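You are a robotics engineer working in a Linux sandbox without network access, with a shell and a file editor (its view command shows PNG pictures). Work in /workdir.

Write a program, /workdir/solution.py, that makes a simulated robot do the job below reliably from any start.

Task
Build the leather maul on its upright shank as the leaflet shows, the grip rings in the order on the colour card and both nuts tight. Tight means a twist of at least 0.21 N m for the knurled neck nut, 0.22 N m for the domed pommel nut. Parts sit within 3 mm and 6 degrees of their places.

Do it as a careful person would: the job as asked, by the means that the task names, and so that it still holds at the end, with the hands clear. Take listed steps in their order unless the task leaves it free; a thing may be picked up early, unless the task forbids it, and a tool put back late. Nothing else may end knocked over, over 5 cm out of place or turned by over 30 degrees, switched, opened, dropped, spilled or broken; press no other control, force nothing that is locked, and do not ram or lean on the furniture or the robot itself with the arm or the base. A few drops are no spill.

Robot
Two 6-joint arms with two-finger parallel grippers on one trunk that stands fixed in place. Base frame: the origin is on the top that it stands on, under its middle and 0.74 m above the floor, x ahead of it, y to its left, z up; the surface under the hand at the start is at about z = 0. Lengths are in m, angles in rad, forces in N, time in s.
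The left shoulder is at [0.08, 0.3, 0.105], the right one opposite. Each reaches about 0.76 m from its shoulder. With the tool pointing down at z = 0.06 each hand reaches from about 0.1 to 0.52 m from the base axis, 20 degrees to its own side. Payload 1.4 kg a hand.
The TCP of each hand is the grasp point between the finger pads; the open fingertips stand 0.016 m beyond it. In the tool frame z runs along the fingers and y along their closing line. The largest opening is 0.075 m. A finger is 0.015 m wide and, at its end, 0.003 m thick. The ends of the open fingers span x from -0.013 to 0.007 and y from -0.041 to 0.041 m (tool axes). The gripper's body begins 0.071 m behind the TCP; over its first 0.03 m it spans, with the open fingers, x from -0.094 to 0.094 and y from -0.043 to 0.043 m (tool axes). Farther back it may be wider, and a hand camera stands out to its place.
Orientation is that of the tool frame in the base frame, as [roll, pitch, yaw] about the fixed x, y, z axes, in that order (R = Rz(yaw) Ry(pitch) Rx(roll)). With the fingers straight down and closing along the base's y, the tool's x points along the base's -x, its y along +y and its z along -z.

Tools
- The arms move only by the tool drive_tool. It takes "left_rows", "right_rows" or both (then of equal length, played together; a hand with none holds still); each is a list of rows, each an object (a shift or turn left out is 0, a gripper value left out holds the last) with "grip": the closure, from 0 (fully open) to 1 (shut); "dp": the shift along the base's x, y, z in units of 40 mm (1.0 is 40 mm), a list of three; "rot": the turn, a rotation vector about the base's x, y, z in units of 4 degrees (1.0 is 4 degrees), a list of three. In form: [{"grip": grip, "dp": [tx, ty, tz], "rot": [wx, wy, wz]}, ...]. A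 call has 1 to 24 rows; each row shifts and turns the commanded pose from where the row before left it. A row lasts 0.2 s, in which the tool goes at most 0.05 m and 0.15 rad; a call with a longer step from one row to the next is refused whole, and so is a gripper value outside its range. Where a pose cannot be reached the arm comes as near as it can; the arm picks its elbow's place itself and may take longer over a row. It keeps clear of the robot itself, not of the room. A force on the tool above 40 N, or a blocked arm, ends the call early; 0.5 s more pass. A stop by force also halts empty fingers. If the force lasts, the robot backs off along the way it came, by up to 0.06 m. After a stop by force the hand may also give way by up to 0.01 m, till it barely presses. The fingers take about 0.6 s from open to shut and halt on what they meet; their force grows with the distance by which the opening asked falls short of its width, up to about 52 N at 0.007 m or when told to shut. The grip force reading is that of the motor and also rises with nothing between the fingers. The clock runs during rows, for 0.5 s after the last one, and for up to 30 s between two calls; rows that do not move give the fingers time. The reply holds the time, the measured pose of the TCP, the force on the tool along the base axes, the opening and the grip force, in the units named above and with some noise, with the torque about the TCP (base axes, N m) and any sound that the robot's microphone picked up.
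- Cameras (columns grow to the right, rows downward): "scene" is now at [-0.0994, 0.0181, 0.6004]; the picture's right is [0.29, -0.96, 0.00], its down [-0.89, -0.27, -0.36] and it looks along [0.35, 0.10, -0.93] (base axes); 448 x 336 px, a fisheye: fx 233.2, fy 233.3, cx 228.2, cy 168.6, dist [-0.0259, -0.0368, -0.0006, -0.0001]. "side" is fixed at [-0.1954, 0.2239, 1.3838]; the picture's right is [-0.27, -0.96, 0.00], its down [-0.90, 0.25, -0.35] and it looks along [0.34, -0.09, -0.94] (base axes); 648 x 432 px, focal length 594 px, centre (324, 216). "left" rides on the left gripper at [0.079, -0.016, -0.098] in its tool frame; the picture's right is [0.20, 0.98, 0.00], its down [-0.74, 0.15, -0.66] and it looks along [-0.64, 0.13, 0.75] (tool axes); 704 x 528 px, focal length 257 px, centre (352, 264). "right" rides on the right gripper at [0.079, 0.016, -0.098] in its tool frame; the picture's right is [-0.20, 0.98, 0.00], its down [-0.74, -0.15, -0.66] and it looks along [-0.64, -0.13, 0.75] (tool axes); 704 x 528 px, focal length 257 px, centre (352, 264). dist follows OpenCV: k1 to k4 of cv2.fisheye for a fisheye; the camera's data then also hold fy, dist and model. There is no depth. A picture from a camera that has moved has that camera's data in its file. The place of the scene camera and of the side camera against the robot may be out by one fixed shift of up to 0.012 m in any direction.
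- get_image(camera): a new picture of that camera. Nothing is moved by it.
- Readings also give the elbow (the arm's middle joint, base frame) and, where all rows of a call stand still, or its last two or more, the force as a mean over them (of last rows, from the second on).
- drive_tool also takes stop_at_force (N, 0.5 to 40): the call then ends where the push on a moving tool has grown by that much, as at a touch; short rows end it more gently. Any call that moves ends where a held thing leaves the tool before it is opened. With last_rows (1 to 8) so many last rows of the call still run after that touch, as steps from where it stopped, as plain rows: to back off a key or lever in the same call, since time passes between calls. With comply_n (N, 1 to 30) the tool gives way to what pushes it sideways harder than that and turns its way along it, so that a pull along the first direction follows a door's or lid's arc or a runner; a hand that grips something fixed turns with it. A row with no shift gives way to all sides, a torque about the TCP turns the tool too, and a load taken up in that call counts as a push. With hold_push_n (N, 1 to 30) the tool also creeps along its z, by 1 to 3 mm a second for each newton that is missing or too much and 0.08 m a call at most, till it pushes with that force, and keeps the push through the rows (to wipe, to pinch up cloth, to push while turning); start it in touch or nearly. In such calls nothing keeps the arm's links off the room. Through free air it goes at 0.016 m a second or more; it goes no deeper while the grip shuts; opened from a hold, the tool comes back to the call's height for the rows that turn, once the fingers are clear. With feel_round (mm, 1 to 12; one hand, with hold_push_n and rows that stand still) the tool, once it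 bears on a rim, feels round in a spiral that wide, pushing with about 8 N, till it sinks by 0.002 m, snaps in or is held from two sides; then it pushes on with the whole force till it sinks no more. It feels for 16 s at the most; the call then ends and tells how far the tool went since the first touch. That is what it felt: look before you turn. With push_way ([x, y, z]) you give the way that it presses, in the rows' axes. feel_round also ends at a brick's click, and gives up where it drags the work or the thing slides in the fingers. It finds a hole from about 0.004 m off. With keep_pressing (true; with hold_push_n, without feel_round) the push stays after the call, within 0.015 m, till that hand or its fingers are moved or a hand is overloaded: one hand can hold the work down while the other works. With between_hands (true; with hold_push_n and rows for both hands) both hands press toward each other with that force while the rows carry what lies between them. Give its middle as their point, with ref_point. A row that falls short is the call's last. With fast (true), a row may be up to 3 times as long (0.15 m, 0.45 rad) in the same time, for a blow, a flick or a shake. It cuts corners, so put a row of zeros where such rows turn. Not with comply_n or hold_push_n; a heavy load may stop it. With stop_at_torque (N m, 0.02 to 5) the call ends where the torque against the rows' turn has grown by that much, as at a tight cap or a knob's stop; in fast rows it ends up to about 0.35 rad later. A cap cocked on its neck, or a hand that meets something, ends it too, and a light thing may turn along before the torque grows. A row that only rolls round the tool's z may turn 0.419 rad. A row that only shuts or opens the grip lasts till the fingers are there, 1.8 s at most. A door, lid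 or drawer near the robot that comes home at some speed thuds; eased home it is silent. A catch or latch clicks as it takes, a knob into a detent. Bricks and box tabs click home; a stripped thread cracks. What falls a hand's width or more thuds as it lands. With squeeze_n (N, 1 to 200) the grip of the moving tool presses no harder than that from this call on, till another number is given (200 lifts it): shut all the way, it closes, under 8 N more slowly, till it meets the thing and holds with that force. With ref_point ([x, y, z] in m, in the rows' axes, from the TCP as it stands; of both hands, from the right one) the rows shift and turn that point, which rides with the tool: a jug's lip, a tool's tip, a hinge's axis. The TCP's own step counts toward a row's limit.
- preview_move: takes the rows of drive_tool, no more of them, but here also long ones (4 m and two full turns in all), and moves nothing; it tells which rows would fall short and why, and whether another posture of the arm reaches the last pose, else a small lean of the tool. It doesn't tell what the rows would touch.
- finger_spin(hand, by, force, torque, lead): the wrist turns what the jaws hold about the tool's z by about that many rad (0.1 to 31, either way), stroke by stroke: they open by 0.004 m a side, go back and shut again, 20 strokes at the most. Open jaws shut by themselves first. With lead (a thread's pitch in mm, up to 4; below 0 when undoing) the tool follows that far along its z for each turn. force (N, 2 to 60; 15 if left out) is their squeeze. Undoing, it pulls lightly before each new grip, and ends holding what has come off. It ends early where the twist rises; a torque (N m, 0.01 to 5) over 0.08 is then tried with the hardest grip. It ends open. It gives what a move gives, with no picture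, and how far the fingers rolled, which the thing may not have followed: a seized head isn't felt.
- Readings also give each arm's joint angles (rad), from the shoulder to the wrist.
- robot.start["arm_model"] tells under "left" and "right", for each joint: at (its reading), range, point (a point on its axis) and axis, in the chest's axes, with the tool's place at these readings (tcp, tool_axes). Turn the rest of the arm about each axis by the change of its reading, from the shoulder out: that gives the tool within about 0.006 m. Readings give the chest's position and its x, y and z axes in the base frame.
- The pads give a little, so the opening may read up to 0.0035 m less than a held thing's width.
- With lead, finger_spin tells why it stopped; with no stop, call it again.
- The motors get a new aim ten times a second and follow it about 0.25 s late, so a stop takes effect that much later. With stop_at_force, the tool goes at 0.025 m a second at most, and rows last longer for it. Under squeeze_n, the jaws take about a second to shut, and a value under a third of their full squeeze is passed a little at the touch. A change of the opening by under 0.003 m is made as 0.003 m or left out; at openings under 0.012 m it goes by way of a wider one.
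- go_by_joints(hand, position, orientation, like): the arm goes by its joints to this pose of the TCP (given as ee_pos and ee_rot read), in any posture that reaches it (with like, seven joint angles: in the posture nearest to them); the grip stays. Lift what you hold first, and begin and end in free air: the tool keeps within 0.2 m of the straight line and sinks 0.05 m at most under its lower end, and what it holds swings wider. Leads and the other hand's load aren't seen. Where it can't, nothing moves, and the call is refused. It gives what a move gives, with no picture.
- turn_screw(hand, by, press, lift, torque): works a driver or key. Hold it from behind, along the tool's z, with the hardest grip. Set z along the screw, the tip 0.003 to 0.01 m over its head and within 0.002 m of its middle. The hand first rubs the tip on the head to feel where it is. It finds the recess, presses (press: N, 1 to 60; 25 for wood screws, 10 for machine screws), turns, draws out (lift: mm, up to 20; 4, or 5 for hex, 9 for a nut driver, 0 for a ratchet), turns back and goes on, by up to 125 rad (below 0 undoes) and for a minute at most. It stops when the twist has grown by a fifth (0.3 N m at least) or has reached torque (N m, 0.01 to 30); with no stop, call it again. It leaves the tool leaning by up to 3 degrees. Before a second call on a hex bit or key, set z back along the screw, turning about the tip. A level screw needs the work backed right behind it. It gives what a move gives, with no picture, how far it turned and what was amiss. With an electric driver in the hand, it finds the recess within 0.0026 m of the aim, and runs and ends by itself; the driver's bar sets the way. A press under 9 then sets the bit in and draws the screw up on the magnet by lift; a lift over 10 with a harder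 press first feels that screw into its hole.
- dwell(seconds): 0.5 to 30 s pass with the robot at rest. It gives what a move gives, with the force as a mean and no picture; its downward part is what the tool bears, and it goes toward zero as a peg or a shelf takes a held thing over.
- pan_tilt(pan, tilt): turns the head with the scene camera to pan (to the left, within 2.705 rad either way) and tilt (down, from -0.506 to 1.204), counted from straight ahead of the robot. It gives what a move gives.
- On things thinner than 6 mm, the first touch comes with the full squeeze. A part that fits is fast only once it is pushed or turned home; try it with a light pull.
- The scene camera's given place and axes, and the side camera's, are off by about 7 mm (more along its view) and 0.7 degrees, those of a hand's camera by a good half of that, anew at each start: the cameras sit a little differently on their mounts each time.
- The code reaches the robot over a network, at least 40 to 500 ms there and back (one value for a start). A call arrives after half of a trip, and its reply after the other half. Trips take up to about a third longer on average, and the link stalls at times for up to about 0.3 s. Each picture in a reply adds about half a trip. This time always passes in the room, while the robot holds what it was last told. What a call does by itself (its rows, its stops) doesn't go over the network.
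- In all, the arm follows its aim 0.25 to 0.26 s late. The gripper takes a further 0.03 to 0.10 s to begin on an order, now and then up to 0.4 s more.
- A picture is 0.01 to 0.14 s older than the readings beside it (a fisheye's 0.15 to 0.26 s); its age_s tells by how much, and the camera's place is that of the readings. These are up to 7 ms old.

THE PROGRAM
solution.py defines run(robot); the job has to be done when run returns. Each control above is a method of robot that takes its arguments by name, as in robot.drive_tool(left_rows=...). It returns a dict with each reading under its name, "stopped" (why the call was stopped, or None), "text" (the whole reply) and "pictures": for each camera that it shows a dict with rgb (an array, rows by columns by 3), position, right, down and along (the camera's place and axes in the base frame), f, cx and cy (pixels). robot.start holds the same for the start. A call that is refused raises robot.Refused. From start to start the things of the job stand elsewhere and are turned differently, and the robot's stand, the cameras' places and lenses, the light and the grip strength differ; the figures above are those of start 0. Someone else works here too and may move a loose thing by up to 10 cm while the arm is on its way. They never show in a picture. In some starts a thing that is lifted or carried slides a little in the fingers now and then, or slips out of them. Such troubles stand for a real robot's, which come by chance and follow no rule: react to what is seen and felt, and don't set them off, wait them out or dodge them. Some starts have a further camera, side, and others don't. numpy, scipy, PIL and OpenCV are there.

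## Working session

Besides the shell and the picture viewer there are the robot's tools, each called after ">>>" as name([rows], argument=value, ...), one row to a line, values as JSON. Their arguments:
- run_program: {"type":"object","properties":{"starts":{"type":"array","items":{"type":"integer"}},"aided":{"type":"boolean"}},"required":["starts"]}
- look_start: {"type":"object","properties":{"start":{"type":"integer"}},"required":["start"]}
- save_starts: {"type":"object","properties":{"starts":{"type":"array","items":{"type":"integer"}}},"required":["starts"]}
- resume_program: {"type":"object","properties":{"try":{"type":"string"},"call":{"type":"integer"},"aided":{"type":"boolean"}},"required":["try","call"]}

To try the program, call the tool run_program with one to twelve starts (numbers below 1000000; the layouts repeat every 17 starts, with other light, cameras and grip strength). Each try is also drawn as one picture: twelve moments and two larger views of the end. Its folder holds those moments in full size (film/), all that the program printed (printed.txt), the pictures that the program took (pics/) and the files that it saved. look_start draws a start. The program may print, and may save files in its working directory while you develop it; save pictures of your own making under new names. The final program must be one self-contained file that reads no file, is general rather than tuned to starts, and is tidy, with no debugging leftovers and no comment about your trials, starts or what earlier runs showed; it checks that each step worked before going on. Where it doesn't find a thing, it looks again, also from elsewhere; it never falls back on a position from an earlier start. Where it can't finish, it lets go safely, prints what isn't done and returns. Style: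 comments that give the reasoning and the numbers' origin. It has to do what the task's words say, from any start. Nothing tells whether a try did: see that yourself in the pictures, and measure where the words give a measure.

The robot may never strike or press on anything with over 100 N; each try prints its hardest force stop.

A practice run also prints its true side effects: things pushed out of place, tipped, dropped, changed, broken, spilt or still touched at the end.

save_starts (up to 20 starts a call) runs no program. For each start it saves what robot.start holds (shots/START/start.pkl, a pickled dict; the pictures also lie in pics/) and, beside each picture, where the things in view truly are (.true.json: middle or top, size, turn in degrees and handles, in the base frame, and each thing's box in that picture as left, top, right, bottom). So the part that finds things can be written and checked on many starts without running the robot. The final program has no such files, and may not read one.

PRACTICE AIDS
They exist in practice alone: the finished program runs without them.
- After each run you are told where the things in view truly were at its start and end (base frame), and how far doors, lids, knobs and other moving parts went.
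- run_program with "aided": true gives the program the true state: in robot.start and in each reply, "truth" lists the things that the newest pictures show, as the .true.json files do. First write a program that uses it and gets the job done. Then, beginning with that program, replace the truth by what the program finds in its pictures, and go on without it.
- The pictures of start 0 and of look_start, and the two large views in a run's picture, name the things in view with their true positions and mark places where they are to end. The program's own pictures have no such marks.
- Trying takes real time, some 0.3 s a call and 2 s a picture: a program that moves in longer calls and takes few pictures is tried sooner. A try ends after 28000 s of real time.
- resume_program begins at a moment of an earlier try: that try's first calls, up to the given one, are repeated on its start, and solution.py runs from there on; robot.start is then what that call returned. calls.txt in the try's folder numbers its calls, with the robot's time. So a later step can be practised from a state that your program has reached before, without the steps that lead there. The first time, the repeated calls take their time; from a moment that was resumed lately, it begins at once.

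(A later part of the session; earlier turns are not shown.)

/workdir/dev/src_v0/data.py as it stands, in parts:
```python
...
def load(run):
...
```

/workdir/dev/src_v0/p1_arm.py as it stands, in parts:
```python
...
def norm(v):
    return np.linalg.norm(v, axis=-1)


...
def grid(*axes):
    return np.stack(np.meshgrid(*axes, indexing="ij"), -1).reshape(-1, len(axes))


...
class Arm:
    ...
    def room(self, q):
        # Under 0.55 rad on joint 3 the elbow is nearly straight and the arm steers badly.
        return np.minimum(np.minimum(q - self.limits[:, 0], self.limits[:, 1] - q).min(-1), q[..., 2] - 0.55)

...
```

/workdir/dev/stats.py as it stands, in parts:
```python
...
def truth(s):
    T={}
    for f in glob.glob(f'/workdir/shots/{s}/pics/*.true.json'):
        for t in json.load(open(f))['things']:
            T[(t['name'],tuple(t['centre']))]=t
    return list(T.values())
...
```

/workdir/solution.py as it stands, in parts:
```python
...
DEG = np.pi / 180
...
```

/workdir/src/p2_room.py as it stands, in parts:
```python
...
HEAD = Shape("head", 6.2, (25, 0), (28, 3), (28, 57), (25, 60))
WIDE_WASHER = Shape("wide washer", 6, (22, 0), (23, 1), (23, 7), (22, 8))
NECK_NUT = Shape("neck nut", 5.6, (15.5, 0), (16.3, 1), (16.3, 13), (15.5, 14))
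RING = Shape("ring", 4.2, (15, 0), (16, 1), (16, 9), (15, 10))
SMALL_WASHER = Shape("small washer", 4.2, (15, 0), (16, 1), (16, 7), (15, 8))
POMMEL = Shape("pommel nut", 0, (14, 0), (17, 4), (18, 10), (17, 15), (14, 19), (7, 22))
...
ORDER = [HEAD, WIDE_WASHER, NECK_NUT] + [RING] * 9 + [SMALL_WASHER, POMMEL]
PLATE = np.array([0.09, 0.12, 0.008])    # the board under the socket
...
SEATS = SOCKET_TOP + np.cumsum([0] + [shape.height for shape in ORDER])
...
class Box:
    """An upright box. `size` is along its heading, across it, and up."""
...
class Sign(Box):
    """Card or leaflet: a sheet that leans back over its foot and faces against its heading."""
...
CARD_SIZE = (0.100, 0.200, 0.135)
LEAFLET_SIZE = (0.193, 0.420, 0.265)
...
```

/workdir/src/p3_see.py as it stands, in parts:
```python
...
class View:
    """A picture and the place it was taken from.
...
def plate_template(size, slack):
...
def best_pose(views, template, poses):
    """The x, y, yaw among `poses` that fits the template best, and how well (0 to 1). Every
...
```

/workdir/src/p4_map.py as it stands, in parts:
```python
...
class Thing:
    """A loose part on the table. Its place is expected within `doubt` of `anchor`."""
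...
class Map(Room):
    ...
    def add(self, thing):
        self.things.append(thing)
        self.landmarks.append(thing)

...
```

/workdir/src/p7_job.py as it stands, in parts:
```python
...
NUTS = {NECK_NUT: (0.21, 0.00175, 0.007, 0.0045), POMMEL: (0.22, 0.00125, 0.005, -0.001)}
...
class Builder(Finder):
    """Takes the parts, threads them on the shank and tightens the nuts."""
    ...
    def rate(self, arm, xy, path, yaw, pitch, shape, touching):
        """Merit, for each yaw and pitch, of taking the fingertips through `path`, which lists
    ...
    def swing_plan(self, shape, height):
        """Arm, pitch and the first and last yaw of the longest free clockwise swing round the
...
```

```bash
cd /workdir/src; cat t27.py; cat p4_map.py
```

```text
# offline planner test on all layouts, from the truth
import sys,glob,pickle,json,time
from p7_job import *
import dev_note; dev_note.QUIET[0]=True
SH={'maul head':HEAD,'wide brass washer':WIDE_WASHER,'leather grip ring':RING,'small brass washer':SMALL_WASHER,'knurled neck nut':NECK_NUT,'domed pommel nut':POMMEL}
sys.path.insert(0,'/workdir/dev'); import stats
class Rb: pass
for n in (map(int,sys.argv[1:]) if len(sys.argv)>1 else range(17)):
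    r=Rb(); r.start=pickle.load(open(f'/workdir/shots/{n}/start.pkl','rb')); b=Builder(r); room=b.room; room.doubt=0; T=stats.truth(n); T=list(T.values()) if isinstance(T,dict) else T
    for t in T:
        xy=np.array(t['centre'][:2])
        if t['name'] in SH: room.add(Thing(xy,SH[t['name']],.001))
        elif 'shank' in t['name']: room.plate=Box(xy,0,PLATE)
        elif 'card' in t['name']: room.card=Sign(xy,(t['yaw']+90)*DEG,CARD_SIZE)
        elif 'leaflet' in t['name']: room.leaflet=Sign(xy,(t['yaw']+90)*DEG,LEAFLET_SIZE)
    if not room.plate:
        v=View(r.start['pictures']['scene']); p,s=best_pose([v],plate_template(PLATE,.008),grid(np.arange(.2,.45,.008),np.arange(-.3,.31,.008),np.arange(-90,90,15)*DEG)); room.plate=Box(p[:2],p[2],PLATE)
    out=[]; t0=time.time()
    for t in sorted(room.things,key=lambda t:ORDER.index(t.shape)):
        room.built=SEATS[ORDER.index(t.shape)]
        m,arm,pitch,a,c=b.direct_plan(t.xy,t.shape,t); s=f'{t.shape.name[0]}{arm.hand[0].upper()}{m:.1f}'
        if m<.15:
            rp=b.relay_plan(t,max(2*m,.1)); s+=('>'+rp[0].hand[0].upper()+f'{b.at_table(rp[0],t.xy,t.shape,[rp[2]],t)[1][0]:.1f}') if rp else f'>NONE{t.xy}'
        out.append(s)
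    room.things=[]
    for i in(2,13):
        room.built=SEATS[i+1]; arm,p,y=b.swing_plan(ORDER[i],SEATS[i]+ORDER[i].middle+NUTS[ORDER[i]][2]); out.append(f'|{arm.hand[0]}{p/DEG:.0f}/{(y[0]-y[1])/DEG:.0f}')
    print(n,room.plate.xy,len(out)-2,' '.join(out),f'{time.time()-t0:.0f}s',flush=True)
from p3_see import *  # build


# ---------------------------------------------------------------------------- the map

class Sighting:
    """One part in one hand picture. `ray` (camera axes) points at its bore, or where none
    shows at its middle; `level` is that point's share of the part's height."""

    def __init__(self, view, shape, centre, fit):
        top, bore = view.bore(centre + UP * shape.middle)
        if not bore and shape is not HEAD:
            as_pommel, pommel_fit = view.fit(POMMEL, view.p + (centre - view.p) * POMMEL.radius / shape.radius)
            if pommel_fit > fit:
                shape, centre, fit = POMMEL, as_pommel, pommel_fit
        self.arm, self.q, self.shape, self.fit = view.arm, view.q, shape, fit
        self.level = 1 if bore else 0.5
        self.ray = unit(((top if bore else centre) - view.p) @ view.R)
        self.angles = np.array([shape.radius, bore]) / norm(centre - view.p)
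        self.colour = view.colour_of(shape, centre)
        self.locate(shape)

    def locate(self, shape):
        """Place, range, radius and bore that follow if such a part stands on the table."""
        eye, axes = self.arm.camera(self.q)
        ray = axes @ self.ray
        self.range = (eye[2] - shape.height * self.level) / max(-ray[2], 0.1)
        self.xy = (eye + ray * self.range)[:2]
        self.radius, self.bore = self.angles * norm(at_height(self.xy, shape.middle) - eye)


class Thing:
    """A loose part on the table. Its place is expected within `doubt` of `anchor`."""

    def __init__(self, xy, shape, doubt):
        self.xy, self.shape = xy, shape
        self.anchor, self.doubt = xy, doubt
        self.sightings = []
        self.known = False                # whether its colour, too, has told its shape

    def typical(self, feature):
        """Median of a feature over the five nearest sightings."""
        return np.median([feature(s) for s in sorted(self.sightings, key=lambda s: s.range)[:5]], 0)

    def unlike(self, shape):
        """Squared misfit of the measured sizes to a shape. The outline is good to 1.5 mm and
        the bore to 0.6 mm; in a dark part the bore does not always show."""
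        bores = [s.bore for s in self.sightings if s.bore]
        holed = len(bores) / len(self.sightings)
        cost = min(((self.typical(lambda s: s.radius) - shape.radius) / 0.0015) ** 2, 4 if shape is NECK_NUT else 25)
        cost += 20 * abs(self.typical(lambda s: s.shape is HEAD) - (shape is HEAD))
        if not shape.bore:
            return cost + 12 * holed
        return cost + (min(((np.median(bores) - shape.bore) / 0.0006) ** 2, 9) if bores else 0) + 4 * (1 - holed)


# Colours as tones less that of white paper.
BRASS = np.array([0.47, 0.22, -0.69])
STEEL = np.zeros(3)


def unlike_colour(colour, shape, wanted):
    """Squared misfit of a part's colour, in units of the scatter from one view to the next."""
    if wanted is None:
        return 0
    if shape is NECK_NUT:
        # Steel has no colour, and is never as dark as black leather.
        return (norm(chroma(colour)) / 0.07) ** 2 + (min(colour.mean() + 0.4, 0) / 0.3) ** 2
    hue, strength = unit(chroma(wanted)), norm(chroma(wanted))
    seen = colour @ hue
    cost = (norm(chroma(colour) - seen * hue) / (0.035 + 0.02 * strength)) ** 2
    if shape is RING:
        # Leather shows 13 % more colour than its print on the card. Its brightness is taken
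        # against the table, whose tone is 0.4 below the paper's.
        cost += ((seen - 1.13 * strength) / (0.05 + 0.1 * strength)) ** 2
        return cost + (((colour - wanted).mean() - 0.4) / 0.35) ** 2
    glare = np.clip(colour.mean(), 0, 0.8)
    return cost + ((seen - (1 - 0.8 * glare) * strength) / (0.12 + 0.15 * glare)) ** 2


class Map(Room):
    """The room as the cameras find it. The parts on the table serve as landmarks, from which
    the true kinematics of both arms are estimated along with the parts' places."""

    def __init__(self, start):
        super().__init__(start)
        self.landmarks = []               # the things, and those that have since left their place
        self.table_colour = None
        self.white = self.colours = None  # the card's paper, and the colour of each part in ORDER
        self.looks = {arm: 0 for arm in self.arms}
        self.fingers = {arm: [] for arm in self.arms}      # corners in tool axes, and rays to them

    def add(self, thing):
        self.things.append(thing)
        self.landmarks.append(thing)

    def outlines(self, view):
        """Shape, centre, fit and score of the round things in a picture that stand on free table."""
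        found = []
        for score, size, start in view.round_things():
            if score < 0.45 or self.box_distance(at_height(start, 0)) < 0.006:
                continue
            if any(norm(start - place) < shape.radius + 0.7 * size.radius for shape, place in found):
                continue
            fits = []
            for shape in [HEAD] if size is HEAD else [RING, WIDE_WASHER]:
                centre, fit = view.fit(shape, start)
                # The fit takes the range from the size; for a true part that agrees with the table's.
                size_error = abs(np.log(norm(centre - view.p) / norm(start - view.p)))
                if fit > 0.35 and size_error < 0.25 and view.shows(view.outline(shape.points + centre)[1], 0).all():
                    fits.append((fit - 2 * size_error, shape, centre, fit))
            if fits:
                _, shape, centre, fit = max(fits, key=lambda item: item[0])
                found.append((shape, start))
                yield shape, centre, fit, score

    def add_overview(self, view):
        """The head's camera is too coarse to tell parts apart, but shows where to look."""
        for shape, centre, fit, _ in self.outlines(view):
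            place = view.p + (centre - view.p) * (view.p[2] - shape.middle) / (view.p[2] - centre[2])
            if fit > 0.5 and self.distance(place[None])[0] > 0.02:
                self.add(Thing(place[:2], shape, 0.04))

    def add_fingers(self, view):
        rays = [(view.arm.finger(side)[0], view.finger_ray(side)) for side in (1, -1)]
        if all(ray is not None for _, ray in rays):
            self.fingers[view.arm] = rays
            self.adjust()

    def read_card(self, view):
        """Take the rings' colours from the card; False if its stripes do not all show cleanly."""
        near = np.r_[self.card.xy, self.card.yaw] + grid(*[np.linspace(-1, 1, 21)] * 2, [-0.04, 0, 0.04]) * [0.02, 0.02, 1]
        pose = best_pose([view], stripes_template(0.003), near)[0]
        pose, score = best_pose([view], stripes_template(0.0015), pose + grid(*[np.linspace(-1, 1, 7)] * 3) * [0.002, 0.002, 0.03])
        card = Sign(pose[:2], pose[2], CARD_SIZE)
        across = STRIPE_MIDDLE + np.linspace(-0.024, 0.024, 13)
        stripes = sample(view.tone, view.project(card.face(across, STRIPES[:, None])))
        paper = np.median(sample(view.tone, view.project(card.face(0.05, STRIPES))), 0)
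        colours = np.median(stripes, 1)
        uneven = np.percentile(contrast(stripes, colours[:, None]), 80, axis=1).max()
        note('card', score, uneven, colours - paper)  # dev
        if score < 0.5 or uneven > 0.15:
            return False
        self.white = chroma(paper) - view.table_colour
        self.colours = [None, BRASS, STEEL, *(colours - paper), BRASS, BRASS]
        return True

    def assign(self, first):
        """The thing for each place in ORDER from `first` on; None where none fits."""
        things = [t for t in self.things if t.sightings]
        costs = np.full((len(ORDER) - first, len(things) + len(ORDER)), 25.0)
        for j, thing in enumerate(things):
            colour = thing.typical(lambda s: s.colour) - self.white
            costs[:, j] = [thing.unlike(shape) + unlike_colour(colour, shape, wanted)
                           for shape, wanted in zip(ORDER[first:], self.colours[first:])]
        chosen = [things[j] if j < len(things) else None for j in linear_sum_assignment(costs)[1]]
        self.costs = costs[linear_sum_assignment(costs)]  # dev
        for shape, thing in zip(ORDER[first:], chosen):
            if thing:
                thing.shape, thing.known = shape, True
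        return chosen

    def choices(self, index):
        """The things that may take this place: its own, and those for later rings of its colour."""
        def alike(k):
            return ORDER[k] is ORDER[index] is RING and contrast(self.colours[k], self.colours[index]) < 0.3

        return [thing for k, thing in enumerate(self.assign(index), index) if thing and (k == index or alike(k))]

    def match(self, view, sightings):
        """The thing that each sighting shows, or None. Until an arm is calibrated its camera is
        turned by an unknown few degrees, so the turn that explains the most is taken."""
        things = [None] * len(sightings)
        if not sightings or not self.things:
            return things
        doubt = max(5 * 0.6 ** self.looks[view.arm], 0.4) * DEG
        turns = grid(*[np.linspace(-2, 2, 15)] * 3)
        rays = np.array([s.ray for s in sightings]) @ np.swapaxes(rot(turns * doubt) @ view.R, 1, 2)
        rises = np.array([[t.shape.height * s.level for t in self.things] for s in sightings])
        toward = at_height(np.array([[t.xy for t in self.things]] * len(sightings)), rises) - view.p
        vague = np.array([0.002 if t.sightings else 0.008 for t in self.things])
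        miss = norm(rays[:, :, None] - unit(toward)) / np.hypot(0.35 * doubt, vague / norm(toward))
        best = miss[np.argmax(np.exp(-0.5 * miss.min(2) ** 2).sum(1) - 0.15 * (turns ** 2).sum(1))]
        for i, j in zip(*linear_sum_assignment(np.minimum(best, 2.5))):
            if best[i, j] < 2.5:
                things[i] = self.things[j]
        return things

    def add_look(self, view):
        """Take in a hand's picture; returns the things seen in it."""
        outlines = list(self.outlines(view))
        sightings = [Sighting(view, *outline[:3]) for outline in outlines]
        things = self.match(view, sightings)
        for sighting, thing in zip(sightings, things):
            if thing:
                thing.sightings.append(sighting)
        self.looks[view.arm] += sum(map(bool, things)) >= 3
        self.adjust()
        view.p, view.R = view.arm.camera(view.q)
        seen = []
        for sighting, thing, (*_, score) in zip(sightings, things, outlines):
            if not thing or sighting not in thing.sightings:
                thing = self.discover(sighting) if score > 0.55 else None
            if thing:
                seen.append(thing)
        return seen

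    def discover(self, sighting):
        sighting.locate(sighting.shape)
        thing = Thing(sighting.xy, sighting.shape, 0.1)
        thing.sightings.append(sighting)
        if min(map(thing.unlike, ORDER)) > 6 or not sighting.bore and sighting.fit < 0.55:
            return None
        # Two parts cannot share a place: the one that was here has been moved, or was misplaced.
        self.things = [t for t in self.things if norm(t.xy - thing.xy) > 0.025]
        self.add(thing)
        return thing

    def adjust(self):
        """Least squares over all sightings for the arms' errors and the landmarks' places."""
        count = len(Arm.SPREAD)
        x = np.concatenate([arm.errors for arm in self.arms] + [t.xy for t in self.landmarks])
        prior = np.concatenate([Arm.USUAL] * 2 + [t.anchor for t in self.landmarks])
        stiffness = np.concatenate([Arm.SPREAD] * 2 + [[t.doubt] * 2 for t in self.landmarks]) ** -2.0
        terms = [self._terms(arm, k * count) for k, arm in enumerate(self.arms)]
        for _ in range(8):
            normal, pull = np.diag(stiffness), stiffness * (prior - x)
            for term in terms:
                miss, slopes, weight = term(x)
                normal += (slopes.T * weight) @ slopes
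                pull -= (slopes.T * weight) @ miss
            step = np.linalg.solve(normal, pull)
            x += step
            if abs(step).max() < 1e-5:
                break
        for k, arm in enumerate(self.arms):
            arm.errors = x[k * count:(k + 1) * count]
        for thing, xy in zip(self.landmarks, x[2 * count:].reshape(-1, 2)):
            thing.xy = xy
            for sighting in thing.sightings:
                sighting.locate(thing.shape)
            # A sighting that stays far off shows another part, or this one after a move.
            thing.sightings = [s for s in thing.sightings if norm(s.xy - xy) < 0.003 + 0.015 * s.range]
            if thing.sightings and not thing.known:
                thing.shape = min(ORDER, key=lambda shape: thing.unlike(shape) - (shape is RING))

    def _terms(self, arm, first):
        """A function that gives this arm's residuals, their slopes and their weights."""
        count = len(Arm.SPREAD)
        pairs = [(i, s) for i, t in enumerate(self.landmarks) for s in t.sightings if s.arm is arm]
        index = np.array([i for i, _ in pairs], int)
        q = np.array([s.q for _, s in pairs]).reshape(-1, 6)
        heights = np.array([self.landmarks[i].shape.height * s.level for i, s in pairs])
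        rays = np.array([s.ray for _, s in pairs] + [ray for _, ray in self.fingers[arm]]).reshape(-1, 3)
        corners = np.array([corner for corner, _ in self.fingers[arm]]).reshape(-1, 3)
        # A bore is found to 0.4 px, which is 0.0015 rad; an outline or a finger to twice that.
        noise = np.array([0.0015 / s.level for _, s in pairs] + [0.003] * len(corners))

        def misses(errors, xy):
            eye, axes = arm.camera(q, errors)
            to_parts = np.einsum("nj,njk->nk", at_height(xy, heights) - eye, axes)
            to_fingers = (corners - arm.eye - errors[14:17]) @ rot(errors[17:20]) @ arm.eye_axes
            return (unit(np.vstack([to_parts, to_fingers])) - rays) / noise[:, None]

        def term(x):
            errors, xy = x[first:first + count], x[2 * count:].reshape(-1, 2)[index]
            miss = misses(errors, xy)
            slopes = np.zeros(miss.shape + x.shape)
            for i, step in enumerate(1e-6 * np.eye(count)):
                slopes[..., first + i] = (misses(errors + step, xy) - miss) / 1e-6
            for i, step in enumerate(1e-6 * np.eye(2)):
                slopes[np.arange(len(q)), :, 2 * count + 2 * index + i] = (misses(errors, xy + step) - miss)[:len(q)] / 1e-6
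            # Sightings far outside the rest count less.
            weight = 1 / (1 + (norm(miss) / max(2, 2 * np.median([0, *norm(miss)]))) ** 2)
            weight[len(q):] = 1
            return miss.ravel(), slopes.reshape(-1, len(x)), np.repeat(weight, 3)

        return term
```

```bash
cd /workdir/src; cat p3_see.py
```

```text
from p2_room import *  # build


# ---------------------------------------------------------------------------- pictures

def contrast(a, b):
    """Difference of two tones. Brightness counts half, since shadows and glare change it too."""
    d = a - b
    return norm(d - 0.5 * d.mean(-1, keepdims=True))


def chroma(tone):
    return tone - tone.mean(-1, keepdims=True)


def sample(image, uv):
    """The image's values at an array of places. OpenCV wants them as a block of short rows."""
    count = uv.size // 2
    block = np.zeros((count // 1024 + 1, 1024, 2), np.float32)
    block.reshape(-1, 2)[:count] = uv.reshape(-1, 2)
    values = cv2.remap(image, block, None, cv2.INTER_LINEAR, borderMode=cv2.BORDER_REPLICATE)
    return values.reshape(-1, *image.shape[2:])[:count].reshape(uv.shape[:-1] + image.shape[2:])


class View:
    """A picture and the place it was taken from.

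    Tones are logarithms of the pixel values, so their differences do not depend on the
    light's strength or the camera's colour cast. `table` tells how much each pixel has the
    table's colour, which is taken from this picture, starting from the guess given.
    """

    def __init__(self, picture, arm=None, table_colour=None):
        self.tone = np.log(cv2.GaussianBlur(picture["rgb"].astype(np.float32), (0, 0), 0.7) + 8)
        self.size = np.array(self.tone.shape[1::-1])
        self.f = np.array([picture["f"], picture.get("fy", picture["f"])])
        self.centre = np.array([picture["cx"], picture["cy"]]) - 0.5
        self.fisheye = picture.get("dist")
        self.p, self.R = picture_pose(picture)
        self.arm = arm
        if arm:
            R = self.R @ arm.eye_axes.T
            self.q = arm.ik(self.p - R @ arm.eye, R)[0]
            self.p, self.R = arm.camera(self.q)
        self._find_table(table_colour)

    def _find_table(self, colour):
        colours = chroma(self.tone)
        if colour is None:
            ahead = at_height(grid(np.linspace(0.1, 0.4, 30), np.linspace(-0.25, 0.25, 50)), 0)
            colour = np.median(sample(colours, self.project(ahead)), 0)
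        some = colours[::4, ::4].reshape(-1, 3)
        for width in (0.10, 0.07, 0.05):
            near = norm(some - colour) < width
            colour = np.median(some[near], 0) if near.sum() > 50 else colour
        # Glare pales the table to about half of its colour; deep shade strengthens it a little.
        share = np.clip(colours @ colour / (colour @ colour + 1e-6), 0.55, 1.3)
        self.table = np.exp(-0.5 * (norm(colours - share[..., None] * colour) / 0.045) ** 2).astype(np.float32)
        self.table_colour = colour
        # Paper has no more colour than warm light gives it, and is not much darker than the table even in shade.
        level = self.tone.mean(-1)
        level -= np.average(level, weights=self.table ** 4 + 1e-9)
        self.paper = (1 - self.table) * np.exp(-(norm(colours) / 0.32) ** 4) * np.clip(2 + 4 * level, 0, 1)
        self.paper = self.paper.astype(np.float32)

    def project(self, points):
        d = (points - self.p) @ self.R
        if self.fisheye is None:
            return self.centre + self.f * d[..., :2] / np.maximum(d[..., 2:], 1e-3)
        angle = np.arctan2(norm(d[..., :2]), d[..., 2])[..., None]
        bent = angle * np.polyval([*self.fisheye[::-1], 1], np.minimum(angle, 1.1) ** 2)
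        return self.centre + self.f * unit(d[..., :2]) * bent

    def shows(self, uv, border=2):
        inside = ((uv > border) & (uv < self.size - 1 - border)).all(-1)
        # A fisheye's picture is black beyond 0.92 focal lengths from its middle.
        return inside if self.fisheye is None else inside & (norm((uv - self.centre) / self.f) < 0.92)

    def outline(self, points, count=48):
        """Evenly spread places on the outline of a convex body: in space, in the picture, and
        the outward normals in the picture."""
        uv = self.project(points)
        hull = cv2.convexHull(uv.astype(np.float32), returnPoints=False)[:, 0]
        hull = np.r_[hull, hull[0]]
        way = np.r_[0, np.cumsum(norm(np.diff(uv[hull], axis=0)))]
        stations = (np.arange(count) + 0.5) / count * way[-1]
        rim = np.stack([np.interp(stations, way, column) for column in points[hull].T], 1)
        uv = self.project(rim)
        normals = unit(np.roll(uv, -1, 0) - np.roll(uv, 1, 0))[:, ::-1] * [1, -1]
        return rim, uv, normals * np.sign(((uv - uv.mean(0)) * normals).sum())

    def edges(self, uv, normals, reach):
        """Offset (px) and strength of the best edge within reach along each normal. Edges with
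        table on their outer side come first, which passes over a part's inner rim."""
        steps = np.arange(-reach - 1.5, reach + 1.6, 0.25)
        places = uv[:, None] + steps[:, None] * normals[:, None]
        profile = sample(self.tone, places)
        strength, steps = contrast(profile[:, 8:], profile[:, :-8]), steps[4:-4]
        outside = sample(self.table, places[:, 4:-4] + 3 * normals[:, None])
        peaks = strength >= np.maximum(np.roll(strength, 1, 1), np.roll(strength, -1, 1))
        merit = np.sqrt(strength) * peaks * (0.3 + outside) * (1 - 0.3 * (steps / reach) ** 2)
        best = np.argmax(merit[:, 2:-2], 1) + 2
        before, peak, after = (strength[np.arange(len(uv)), best + k] for k in (-2, 0, 2))
        between = 0.25 * (before - after) / np.minimum(before - 2 * peak + after, -1e-6)
        return steps[best] + between.clip(-0.5, 0.5), peak

    def fit(self, shape, centre, reach=0.005):
        """Move an upright part until its outline lies on edges. Returns its centre and the share
        of the outline that found an edge."""
        centre = np.array(centre)
        for narrowing in (1, 0.5, 0.3):
            pixels = max(self.f[0] / max((centre - self.p) @ self.R[:, 2], 0.05) * reach * narrowing, 1.5)
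            rim, uv, normals = self.outline(shape.points + centre)
            offsets, strength = self.edges(uv, normals, pixels)
            slopes = ((self.project(rim + 1e-4 * np.eye(3)[:, None]) - uv) * normals).sum(-1).T / 1e-4
            weight = trust = np.minimum(strength / 0.12, 1) * self.shows(uv)
            for _ in range(5):
                move = np.linalg.solve((slopes.T * weight) @ slopes + 100 * np.eye(3), (slopes.T * weight) @ offsets)
                miss = offsets - slopes @ move
                weight = trust / (1 + (miss / (0.4 * pixels)) ** 2) ** 2
            centre += move
        return centre, np.mean(trust * np.exp(-0.5 * (miss / 0.6) ** 2))

    def bore(self, top):
        """Middle and radius of the dark bore near `top` in a part's top face; the radius is 0
        if no round dark spot is there."""
        spots = at_height(grid(*[np.linspace(-0.014, 0.014, 41)] * 2), 0)
        r = norm(spots)
        face = sample(self.tone, self.project(top + spots)).mean(-1).reshape(41, 41)
        dip = cv2.GaussianBlur(face, (0, 0), 7) - cv2.GaussianBlur(face, (0, 0), 3.5)
        top = top + spots[np.argmax(np.where(r < 0.007, dip.ravel(), -1))]
        for _ in range(3):
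            light = np.exp(sample(self.tone, self.project(top + spots))).mean(-1)
            dark = (1 - light / np.median(light[(r > 0.0095) & (r < 0.013)]))[r < 0.009]
            depth = max(np.percentile(dark, 97), 0.01)
            share = np.clip((dark / depth - 0.3) / 0.4, 1e-6, 1)
            top = top + share @ spots[r < 0.009] / share.sum()
        radius = 0.009 * np.sqrt(share.mean())
        # Of all spots of one area, a disc lies closest round its middle.
        scatter = np.sqrt(2 * share @ r[r < 0.009] ** 2 / share.sum()) / radius
        return top, radius * (depth > 0.35 and scatter < 1.07 and 0.003 < radius < 0.0075)

    def finger_ray(self, side):
        """Direction (camera axes) in which the first corner of a finger is seen, or None."""
        p, R = self.arm.tool(self.q)
        corners = p + self.arm.finger(side) @ R.T
        _, uv, normals = self.outline(corners, 80)
        tip = self.project(corners[0])
        uv, normals = (each[norm(uv - tip) < 24] for each in (uv, normals))
        shifts = grid(*[np.arange(-26.0, 27)] * 2)
        inner, outer = (sample(self.tone, shifts[:, None] + uv + k * normals) for k in (-2, 2))
        # The finger is even in tone, and darker than nearly all that lies behind it.
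        score = (np.tanh(contrast(inner, outer) / 0.15) * np.sign((outer - inner).mean(-1))).mean(1)
        score -= np.tanh(inner.mean(-1).std(1))
        shift = shifts[np.argmax(score)]
        for reach in (3, 2):
            shift = shift + np.linalg.lstsq(normals, self.edges(uv + shift, normals, reach)[0].clip(-1.5, 1.5))[0]
        return unit(np.r_[(tip + shift - self.centre) / self.f, 1]) if score.max() > 0.75 else None

    def round_things(self):
        """Centres of places where the outline of a part has a different tone inside and an even
        table all round outside, best first."""
        pixel, corner = 0.002, np.array([-0.15, -0.85])
        table = at_height(corner + np.stack(np.meshgrid(np.arange(520), np.arange(850)), -1) * pixel, 0)
        from_above = sample(np.dstack([self.tone, self.table]), self.project(table))
        from_above = cv2.GaussianBlur(from_above, (0, 0), 1)
        places = table[::2, :440:2]
        rays = places - self.p
        # Flatter than 22 degrees a part is too few pixels deep to be placed well.
        usable = self.shows(self.project(places)) & (norm(rays) < self.p[2] / np.sin(22 * DEG))
        around = np.linspace(0, 2 * np.pi, 12, endpoint=False)
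        outward = np.c_[np.cos(around), np.sin(around)][:, None]
        found = []
        for shape in (RING, WIDE_WASHER, HEAD):
            rim = rays[usable][:, :2] + shape.radius * outward
            # The outline is the top rim on the far side and the bottom rim on the near side.
            z = np.where((rim * outward).sum(-1) > 0, shape.height, 0)
            rim = self.p[:2] + rim * (self.p[2] / np.maximum(self.p[2] - z, 0.005))[..., None] - corner
            inner, outer = (sample(from_above, (rim + side * outward) / pixel) for side in (-0.005, 0.005))
            parted = np.tanh(contrast(inner[..., :3], outer[..., :3]) / 0.2) * np.sqrt(outer[..., 3])
            parted = np.maximum(parted, outer[..., 3] - inner[..., 3])
            uneven = np.tanh(contrast(outer[..., :3], np.roll(outer[..., :3], 1, 0)) / 0.3)
            score = np.zeros(usable.shape)
            score[usable] = (parted - 0.4 * uneven).mean(0)
            score = cv2.GaussianBlur(score, (0, 0), 0.6)
            peaks = (score > 0.35) & (score == maximum_filter(score, 7))
            found += [(s, shape, at_height(place, shape.middle)) for s, place in zip(score[peaks], places[peaks])]
        return sorted(found, key=lambda item: -item[0])

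    def colour_of(self, shape, centre):
        """Colour of a part: its chroma against the table's, and its brightness against the
        table around it. Neither depends on the camera or the light."""
        uv = self.outline(shape.points + centre, 32)[1]
        middle = uv.mean(0)
        inside = sample(self.tone, middle + (uv - middle) * np.linspace(0.45, 0.85, 5)[:, None, None]).reshape(-1, 3)
        around = middle + (uv - middle) * np.array([1.6, 2.0])[:, None, None]
        level = np.average(sample(self.tone, around).mean(-1), weights=sample(self.table, around) + 1e-6)
        # Sheen only ever pales a colour, so the more colourful half of the pixels is the truer.
        strength = norm(chroma(inside))
        tone = np.median(inside[strength >= np.median(strength)], 0)
        return chroma(tone) - self.table_colour + tone.mean() - level

    def across(self, point):
        """The level direction square to the line of sight."""
        return unit(np.cross(point - self.p, UP))

    def rod(self, xy, lowest):
        """How far across the line of sight the rod stands from xy; None if it does not show.
        The steel mirrors its surroundings, so its edges are faint. What tells them from the
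        background's is that they are upright, unbroken from the tip down, and 7.4 mm apart."""
        pixel, across = 0.0002, self.across(at_height(xy, TIP))
        heights, offsets = np.arange(TIP - 0.002, lowest, -2 * pixel), np.arange(-0.02, 0.02, pixel)
        points = at_height(xy, 0) + heights[:, None, None] * UP + offsets[:, None] * across
        step = norm(points[0, 0] - self.p) / self.f[0]
        sideways, upward = (contrast(*(cv2.blur(sample(self.tone, self.project(points + k * step * way)), (1, 11))
                                       for k in (-1, 1))) for way in (across, UP))
        edge = np.exp(np.log(np.maximum(sideways - upward, 0) + 0.01).mean(0))
        half = round(0.0037 / pixel)
        sides = np.sqrt(np.roll(edge, half) * np.roll(edge, -half))
        between = np.convolve(edge, np.ones(2 * half + 9), "same")
        best = np.argmax(sides * between ** 2 * (abs(offsets) < 0.012))
        note('      rod clarity', sides[best])  # dev
        return offsets[best] if sides[best] > 0.04 else None

    def stack_ends(self, shape, centre, rises):
        """For each rise over `centre`, how well the stack seems to end in such a part there:
        its top and both its sides lie on edges, and the sides do not go on above it."""
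        across = self.across(centre)
        rim, _, normals = self.outline(centre + shape.points, 128)
        facing_up = normals @ unit(self.project(centre + 0.001 * UP) - self.project(centre))
        side = (rim - centre) @ across
        shifts = grid(np.arange(-0.006, 0.0061, 0.0005), rises) @ [across, UP]
        uv = self.project(rim + shifts[:, None])
        steps = [contrast(*(sample(self.tone, uv + k * normals) for k in (-width, width))) for width in (1.2, 3)]
        edges = (np.tanh(np.minimum(*steps) / 0.2) * self.shows(uv)).reshape(-1, len(rises), len(rim))
        top, left, right = (edges[..., part].mean(-1) for part in (
            (facing_up > 0.5) & (abs(side) > 0.006), *((abs(facing_up) < 0.5) & (k * side > 0) for k in (-1, 1))))
        sides = np.sqrt(left * right)
        above = np.minimum(np.searchsorted(rises, rises + min(shape.height, 0.012)), len(rises) - 1)
        return (np.sqrt(top * sides) - 0.5 * sides[:, above]).max(0)

    def seek(self, points, shifts, cover):
        """For each shift in space, how well the outline of a body lies on edges (0 to 1), leaving
        out what lies behind the body `cover`."""
        rim, uv, normals = self.outline(points, 96)
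        hull = cv2.convexHull(self.project(cover).astype(np.float32))
        free = self.shows(uv) & [cv2.pointPolygonTest(hull, tuple(place), True) < -2 for place in uv]
        uv = self.project(rim[free] + shifts[:, None])
        inner, outer = (sample(self.tone, uv + k * normals[free]) for k in (-1.2, 1.2))
        return np.tanh(contrast(inner, outer) / 0.25).sum(1) / max(free.sum(), 20)

    def value(self, layer, points):
        uv = self.project(points)
        return sample(layer, uv) * self.shows(uv)


# A template is a list of groups of point pairs, in a box's own axes: a function that gives the
# worth of a pair in a view, the pairs' inner points and their outer points.

def paper_on_table(view, inner, outer):
    return view.value(view.paper, inner) * view.value(view.table, outer)


def paper_edge(view, inner, outer):
    step = contrast(sample(view.tone, view.project(inner)), sample(view.tone, view.project(outer)))
    return view.value(view.paper, inner) * np.maximum(view.value(view.table, outer), 0.7 * np.tanh(step / 0.2))


def print_on_paper(view, inner, outer):
    step = contrast(sample(view.tone, view.project(inner)), sample(view.tone, view.project(outer)))
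    return np.tanh(step / 0.4) * view.value(view.paper, outer)


def board_on_table(view, inner, outer):
    unlike = [norm(chroma(sample(view.tone, view.project(points))) - view.table_colour) for points in (inner, outer)]
    return np.clip((unlike[0] - unlike[1]) / 0.3, 0, 1) * view.shows(view.project(outer))


def sign_template(size, slack):
    sign = Sign((0, 0), 0, size)
    half, length = size[1] / 2, (size[2] - 0.002) / np.cos(LEAN)
    across, up = np.linspace(-0.85, 0.85, 6) * half, np.linspace(0.015, 0.12, 6)
    groups = [(paper_on_table, sign.face(across, 0.003 + slack), sign.face(across, 0) - [slack, 0, 0]),
              (paper_edge, sign.face(across, length - slack), sign.face(across, length + slack))]
    groups += [(paper_edge, sign.face(side * (half - slack), up), sign.face(side * (half + slack), up))
               for side in (-1, 1)]
    if size[1] == CARD_SIZE[1]:
        groups.append((print_on_paper, sign.face(STRIPE_MIDDLE, STRIPES), sign.face(0.07, STRIPES)))
    return groups


def stripes_template(slack):
    """The four borders of the card's block of stripes."""
    card, across = Sign((0, 0), 0, CARD_SIZE), STRIPE_MIDDLE + np.linspace(-0.025, 0.025, 6)
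    groups = []
    for side, end in ((-1, STRIPES[0]), (1, STRIPES[-1])):
        groups.append((print_on_paper, *(card.face(across, end + side * (0.005 + k * slack)) for k in (-1, 1))))
        groups.append((print_on_paper, *(card.face(STRIPE_MIDDLE + side * (0.032 + k * slack), STRIPES) for k in (-1, 1))))
    return groups


def plate_template(size, slack):
    groups = []
    for quarter in range(4):
        out, along = size[quarter % 2] / 2, np.linspace(-0.4, 0.4, 5) * size[1 - quarter % 2]
        inner, outer = (at_height(grid([out + side * slack], along), size[2] / 2) for side in (-1, 1))
        groups.append((board_on_table, inner @ turn(2, quarter * np.pi / 2).T, outer @ turn(2, quarter * np.pi / 2).T))
    return groups


def best_pose(views, template, poses):
    """The x, y, yaw among `poses` that fits the template best, and how well (0 to 1). Every
    group has to fit, but one that is hidden does not rule a pose out."""
    score = np.ones(len(poses))
    for worth, inner, outer in template:
        axes, origin = np.swapaxes(turn(2, poses[:, 2]), 1, 2), at_height(poses, 0)[:, None]
        score *= 0.1 + 0.9 * np.mean([worth(v, origin + inner @ axes, origin + outer @ axes).mean(1) for v in views], 0)
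        kept = np.argsort(-score)[:max(len(poses) // 4, 3000)]
        poses, score = poses[kept], score[kept]
    return poses[0], score[0] ** (1 / len(template))
```

```bash
cd /workdir/src; export OMP_NUM_THREADS=1; cat > t28.py <<'E'
import sys,glob,pickle,json,time
from p7_job import *
import dev_note; dev_note.QUIET[0]=True
SH={'maul head':HEAD,'wide brass washer':WIDE_WASHER,'leather grip ring':RING,'small brass washer':SMALL_WASHER,'knurled neck nut':NECK_NUT,'domed pommel nut':POMMEL}
sys.path.insert(0,'/workdir/dev'); import stats
class Rb: pass
for n in (map(int,sys.argv[1:]) if len(sys.argv)>1 else range(17)):
    r=Rb(); r.start=pickle.load(open(f'/workdir/shots/{n}/start.pkl','rb')); b=Builder(r); room=b.room; room.doubt=0; T=stats.truth(n); T=list(T.values()) if isinstance(T,dict) else T
    for t in T:
        xy=np.array(t['centre'][:2])
        if t['name'] in SH: room.add(Thing(xy,SH[t['name']],.001))
        elif 'shank' in t['name']: room.plate=Box(xy,0,PLATE)
        elif 'card' in t['name']: room.card=Sign(xy,(t['yaw']+90)*DEG,CARD_SIZE)
        elif 'leaflet' in t['name']: room.leaflet=Sign(xy,(t['yaw']+90)*DEG,LEAFLET_SIZE)
    if not room.plate:
        v=View(r.start['pictures']['scene']); p,s=best_pose([v],plate_template(PLATE,.008),grid(np.arange(.2,.45,.008),np.arange(-.3,.31,.008),np.arange(-90,90,15)*DEG)); room.plate=Box(p[:2],p[2],PLATE)
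    out=[]
    room.things=[t for t in room.things if t.shape is not HEAD]
    xy=room.plate.xy
    for i in(2,13):
        shape=ORDER[i]; room.built=SEATS[i+1]; height=SEATS[i]+ORDER[i].middle+NUTS[ORDER[i]][2]
        path = [(0, height - 0.005, 0), (0, height + 0.005, 0), (0.02, height - 0.005, 0)]
        for arm in room.arms:
            s=f'{arm.hand[0]}{norm(xy-arm.foot[:2]):.2f}:'
            for pitch in np.array([55, 50, 45, 40]) * DEG:
                yaws = np.arctan2(*(xy - arm.foot[:2])[::-1]) + np.arange(90, -91, -5) * DEG
                merit = b.rate(arm, xy, path, yaws, np.full(len(yaws), pitch), shape, room.plate)
                s+=f'{5*(merit>.3).sum()-5:4d}'
            out.append(s)
        arm,p,y=b.swing_plan(shape,height); out.append(f'->{arm.hand[0]}{p/DEG:.0f}/{(y[0]-y[1])/DEG:.0f} |')
    print(n,room.plate.xy,' '.join(out),flush=True)
print(room.arms[0].foot)
E
python3 t28.py
```

```text
0 [0.28 0.07] l0.32: 150 150  -5  -5 r0.43: 145 150  -5  -5 ->l55/110 | l0.32: 110 110 110 105 r0.43: 120 115 110 100 ->l55/110 |
1 [0.28 0.03] l0.35: 150 150  -5  -5 r0.39: 150 150  -5  -5 ->l55/110 | l0.35: 115 115 110 110 r0.39: 120 115 110 105 ->l55/110 |
2 [0.34 0.  ] l0.41: 150 150  -5  -5 r0.42: 150 150  -5  -5 ->l55/110 | l0.41: 120 115 110 100 r0.42: 120 115 110 100 ->l55/110 |
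3 [0.35 0.01] l0.41: 150 150  -5  -5 r0.43: 150 150  -5  -5 ->l55/110 | l0.41: 120 115 110 100 r0.43: 120 115 110 100 ->l55/110 |
4 [0.33 0.21] l0.28: 140 150  -5  -5 r0.58: 105 100  -5  -5 ->l55/110 | l0.28: 100 100 100 100 r0.58:  60  20  -5  -5 ->l55/100 |
5 [0.34 0.01] l0.40: 150 150  -5  -5 r0.42: 150 150  -5  -5 ->l55/110 | l0.40: 120 115 110 100 r0.42: 120 115 110 100 ->l55/110 |
6 [0.33 0.  ] l0.40: 150 150  -5  -5 r0.41: 150 150  -5  -5 ->l55/110 | l0.40: 120 115 110 100 r0.41: 120 115 110 100 ->l55/110 |
7 [0.34 0.01] l0.40: 150 150  -5  -5 r0.42: 150 150  -5  -5 ->l55/110 | l0.40: 120 115 110 100 r0.42: 120 115 110 100 ->l55/110 |
8 [ 0.33 -0.19] l0.56: 110 110  -5  -5 r0.29: 140 150  -5  -5 ->r55/110 | l0.56:  70  50  -5  -5 r0.29: 105 105 100 100 ->r55/105 |
9 [0.34 0.02] l0.39: 150 150  -5  -5 r0.42: 150 150  -5  -5 ->l55/110 | l0.39: 120 115 110 105 r0.42: 120 115 110 100 ->l55/110 |
10 [0.3  0.06] l0.34: 150 150  -5  -5 r0.43: 145 150  -5  -5 ->l55/110 | l0.34: 115 110 110 110 r0.43: 120 110 110 100 ->l55/110 |
11 [0.34 0.01] l0.40: 150 150  -5  -5 r0.42: 150 150  -5  -5 ->l55/110 | l0.40: 120 115 110 100 r0.42: 120 115 110 100 ->l55/110 |
12 [0.34 0.01] l0.40: 150 150  -5  -5 r0.42: 150 150  -5  -5 ->l55/110 | l0.40: 120 115 110 100 r0.42: 120 115 110 100 ->l55/110 |
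13 [ 0.33 -0.19] l0.56: 110 110  -5  -5 r0.29: 140 150  -5  -5 ->r55/110 | l0.56:  70  50  -5  -5 r0.29: 105 105 100 100 ->r55/105 |
14 [0.33 0.21] l0.28: 140 150  -5  -5 r0.58: 100 100  -5  -5 ->l55/110 | l0.28: 100 100 100 100 r0.58:  60  20  -5  -5 ->l55/100 |
15 [0.32 0.  ] l0.39: 150 150  -5  -5 r0.40: 150 150  -5  -5 ->l55/110 | l0.39: 120 115 110 105 r0.40: 120 115 110 100 ->l55/110 |
16 [ 0.28 -0.14] l0.49: 140 140  -5  -5 r0.27: 140 150  -5  -5 ->r55/110 | l0.49: 110 100  90  60 r0.27: 100 100 100  95 ->l55/110 |
[0.06 0.3  0.  ]
```

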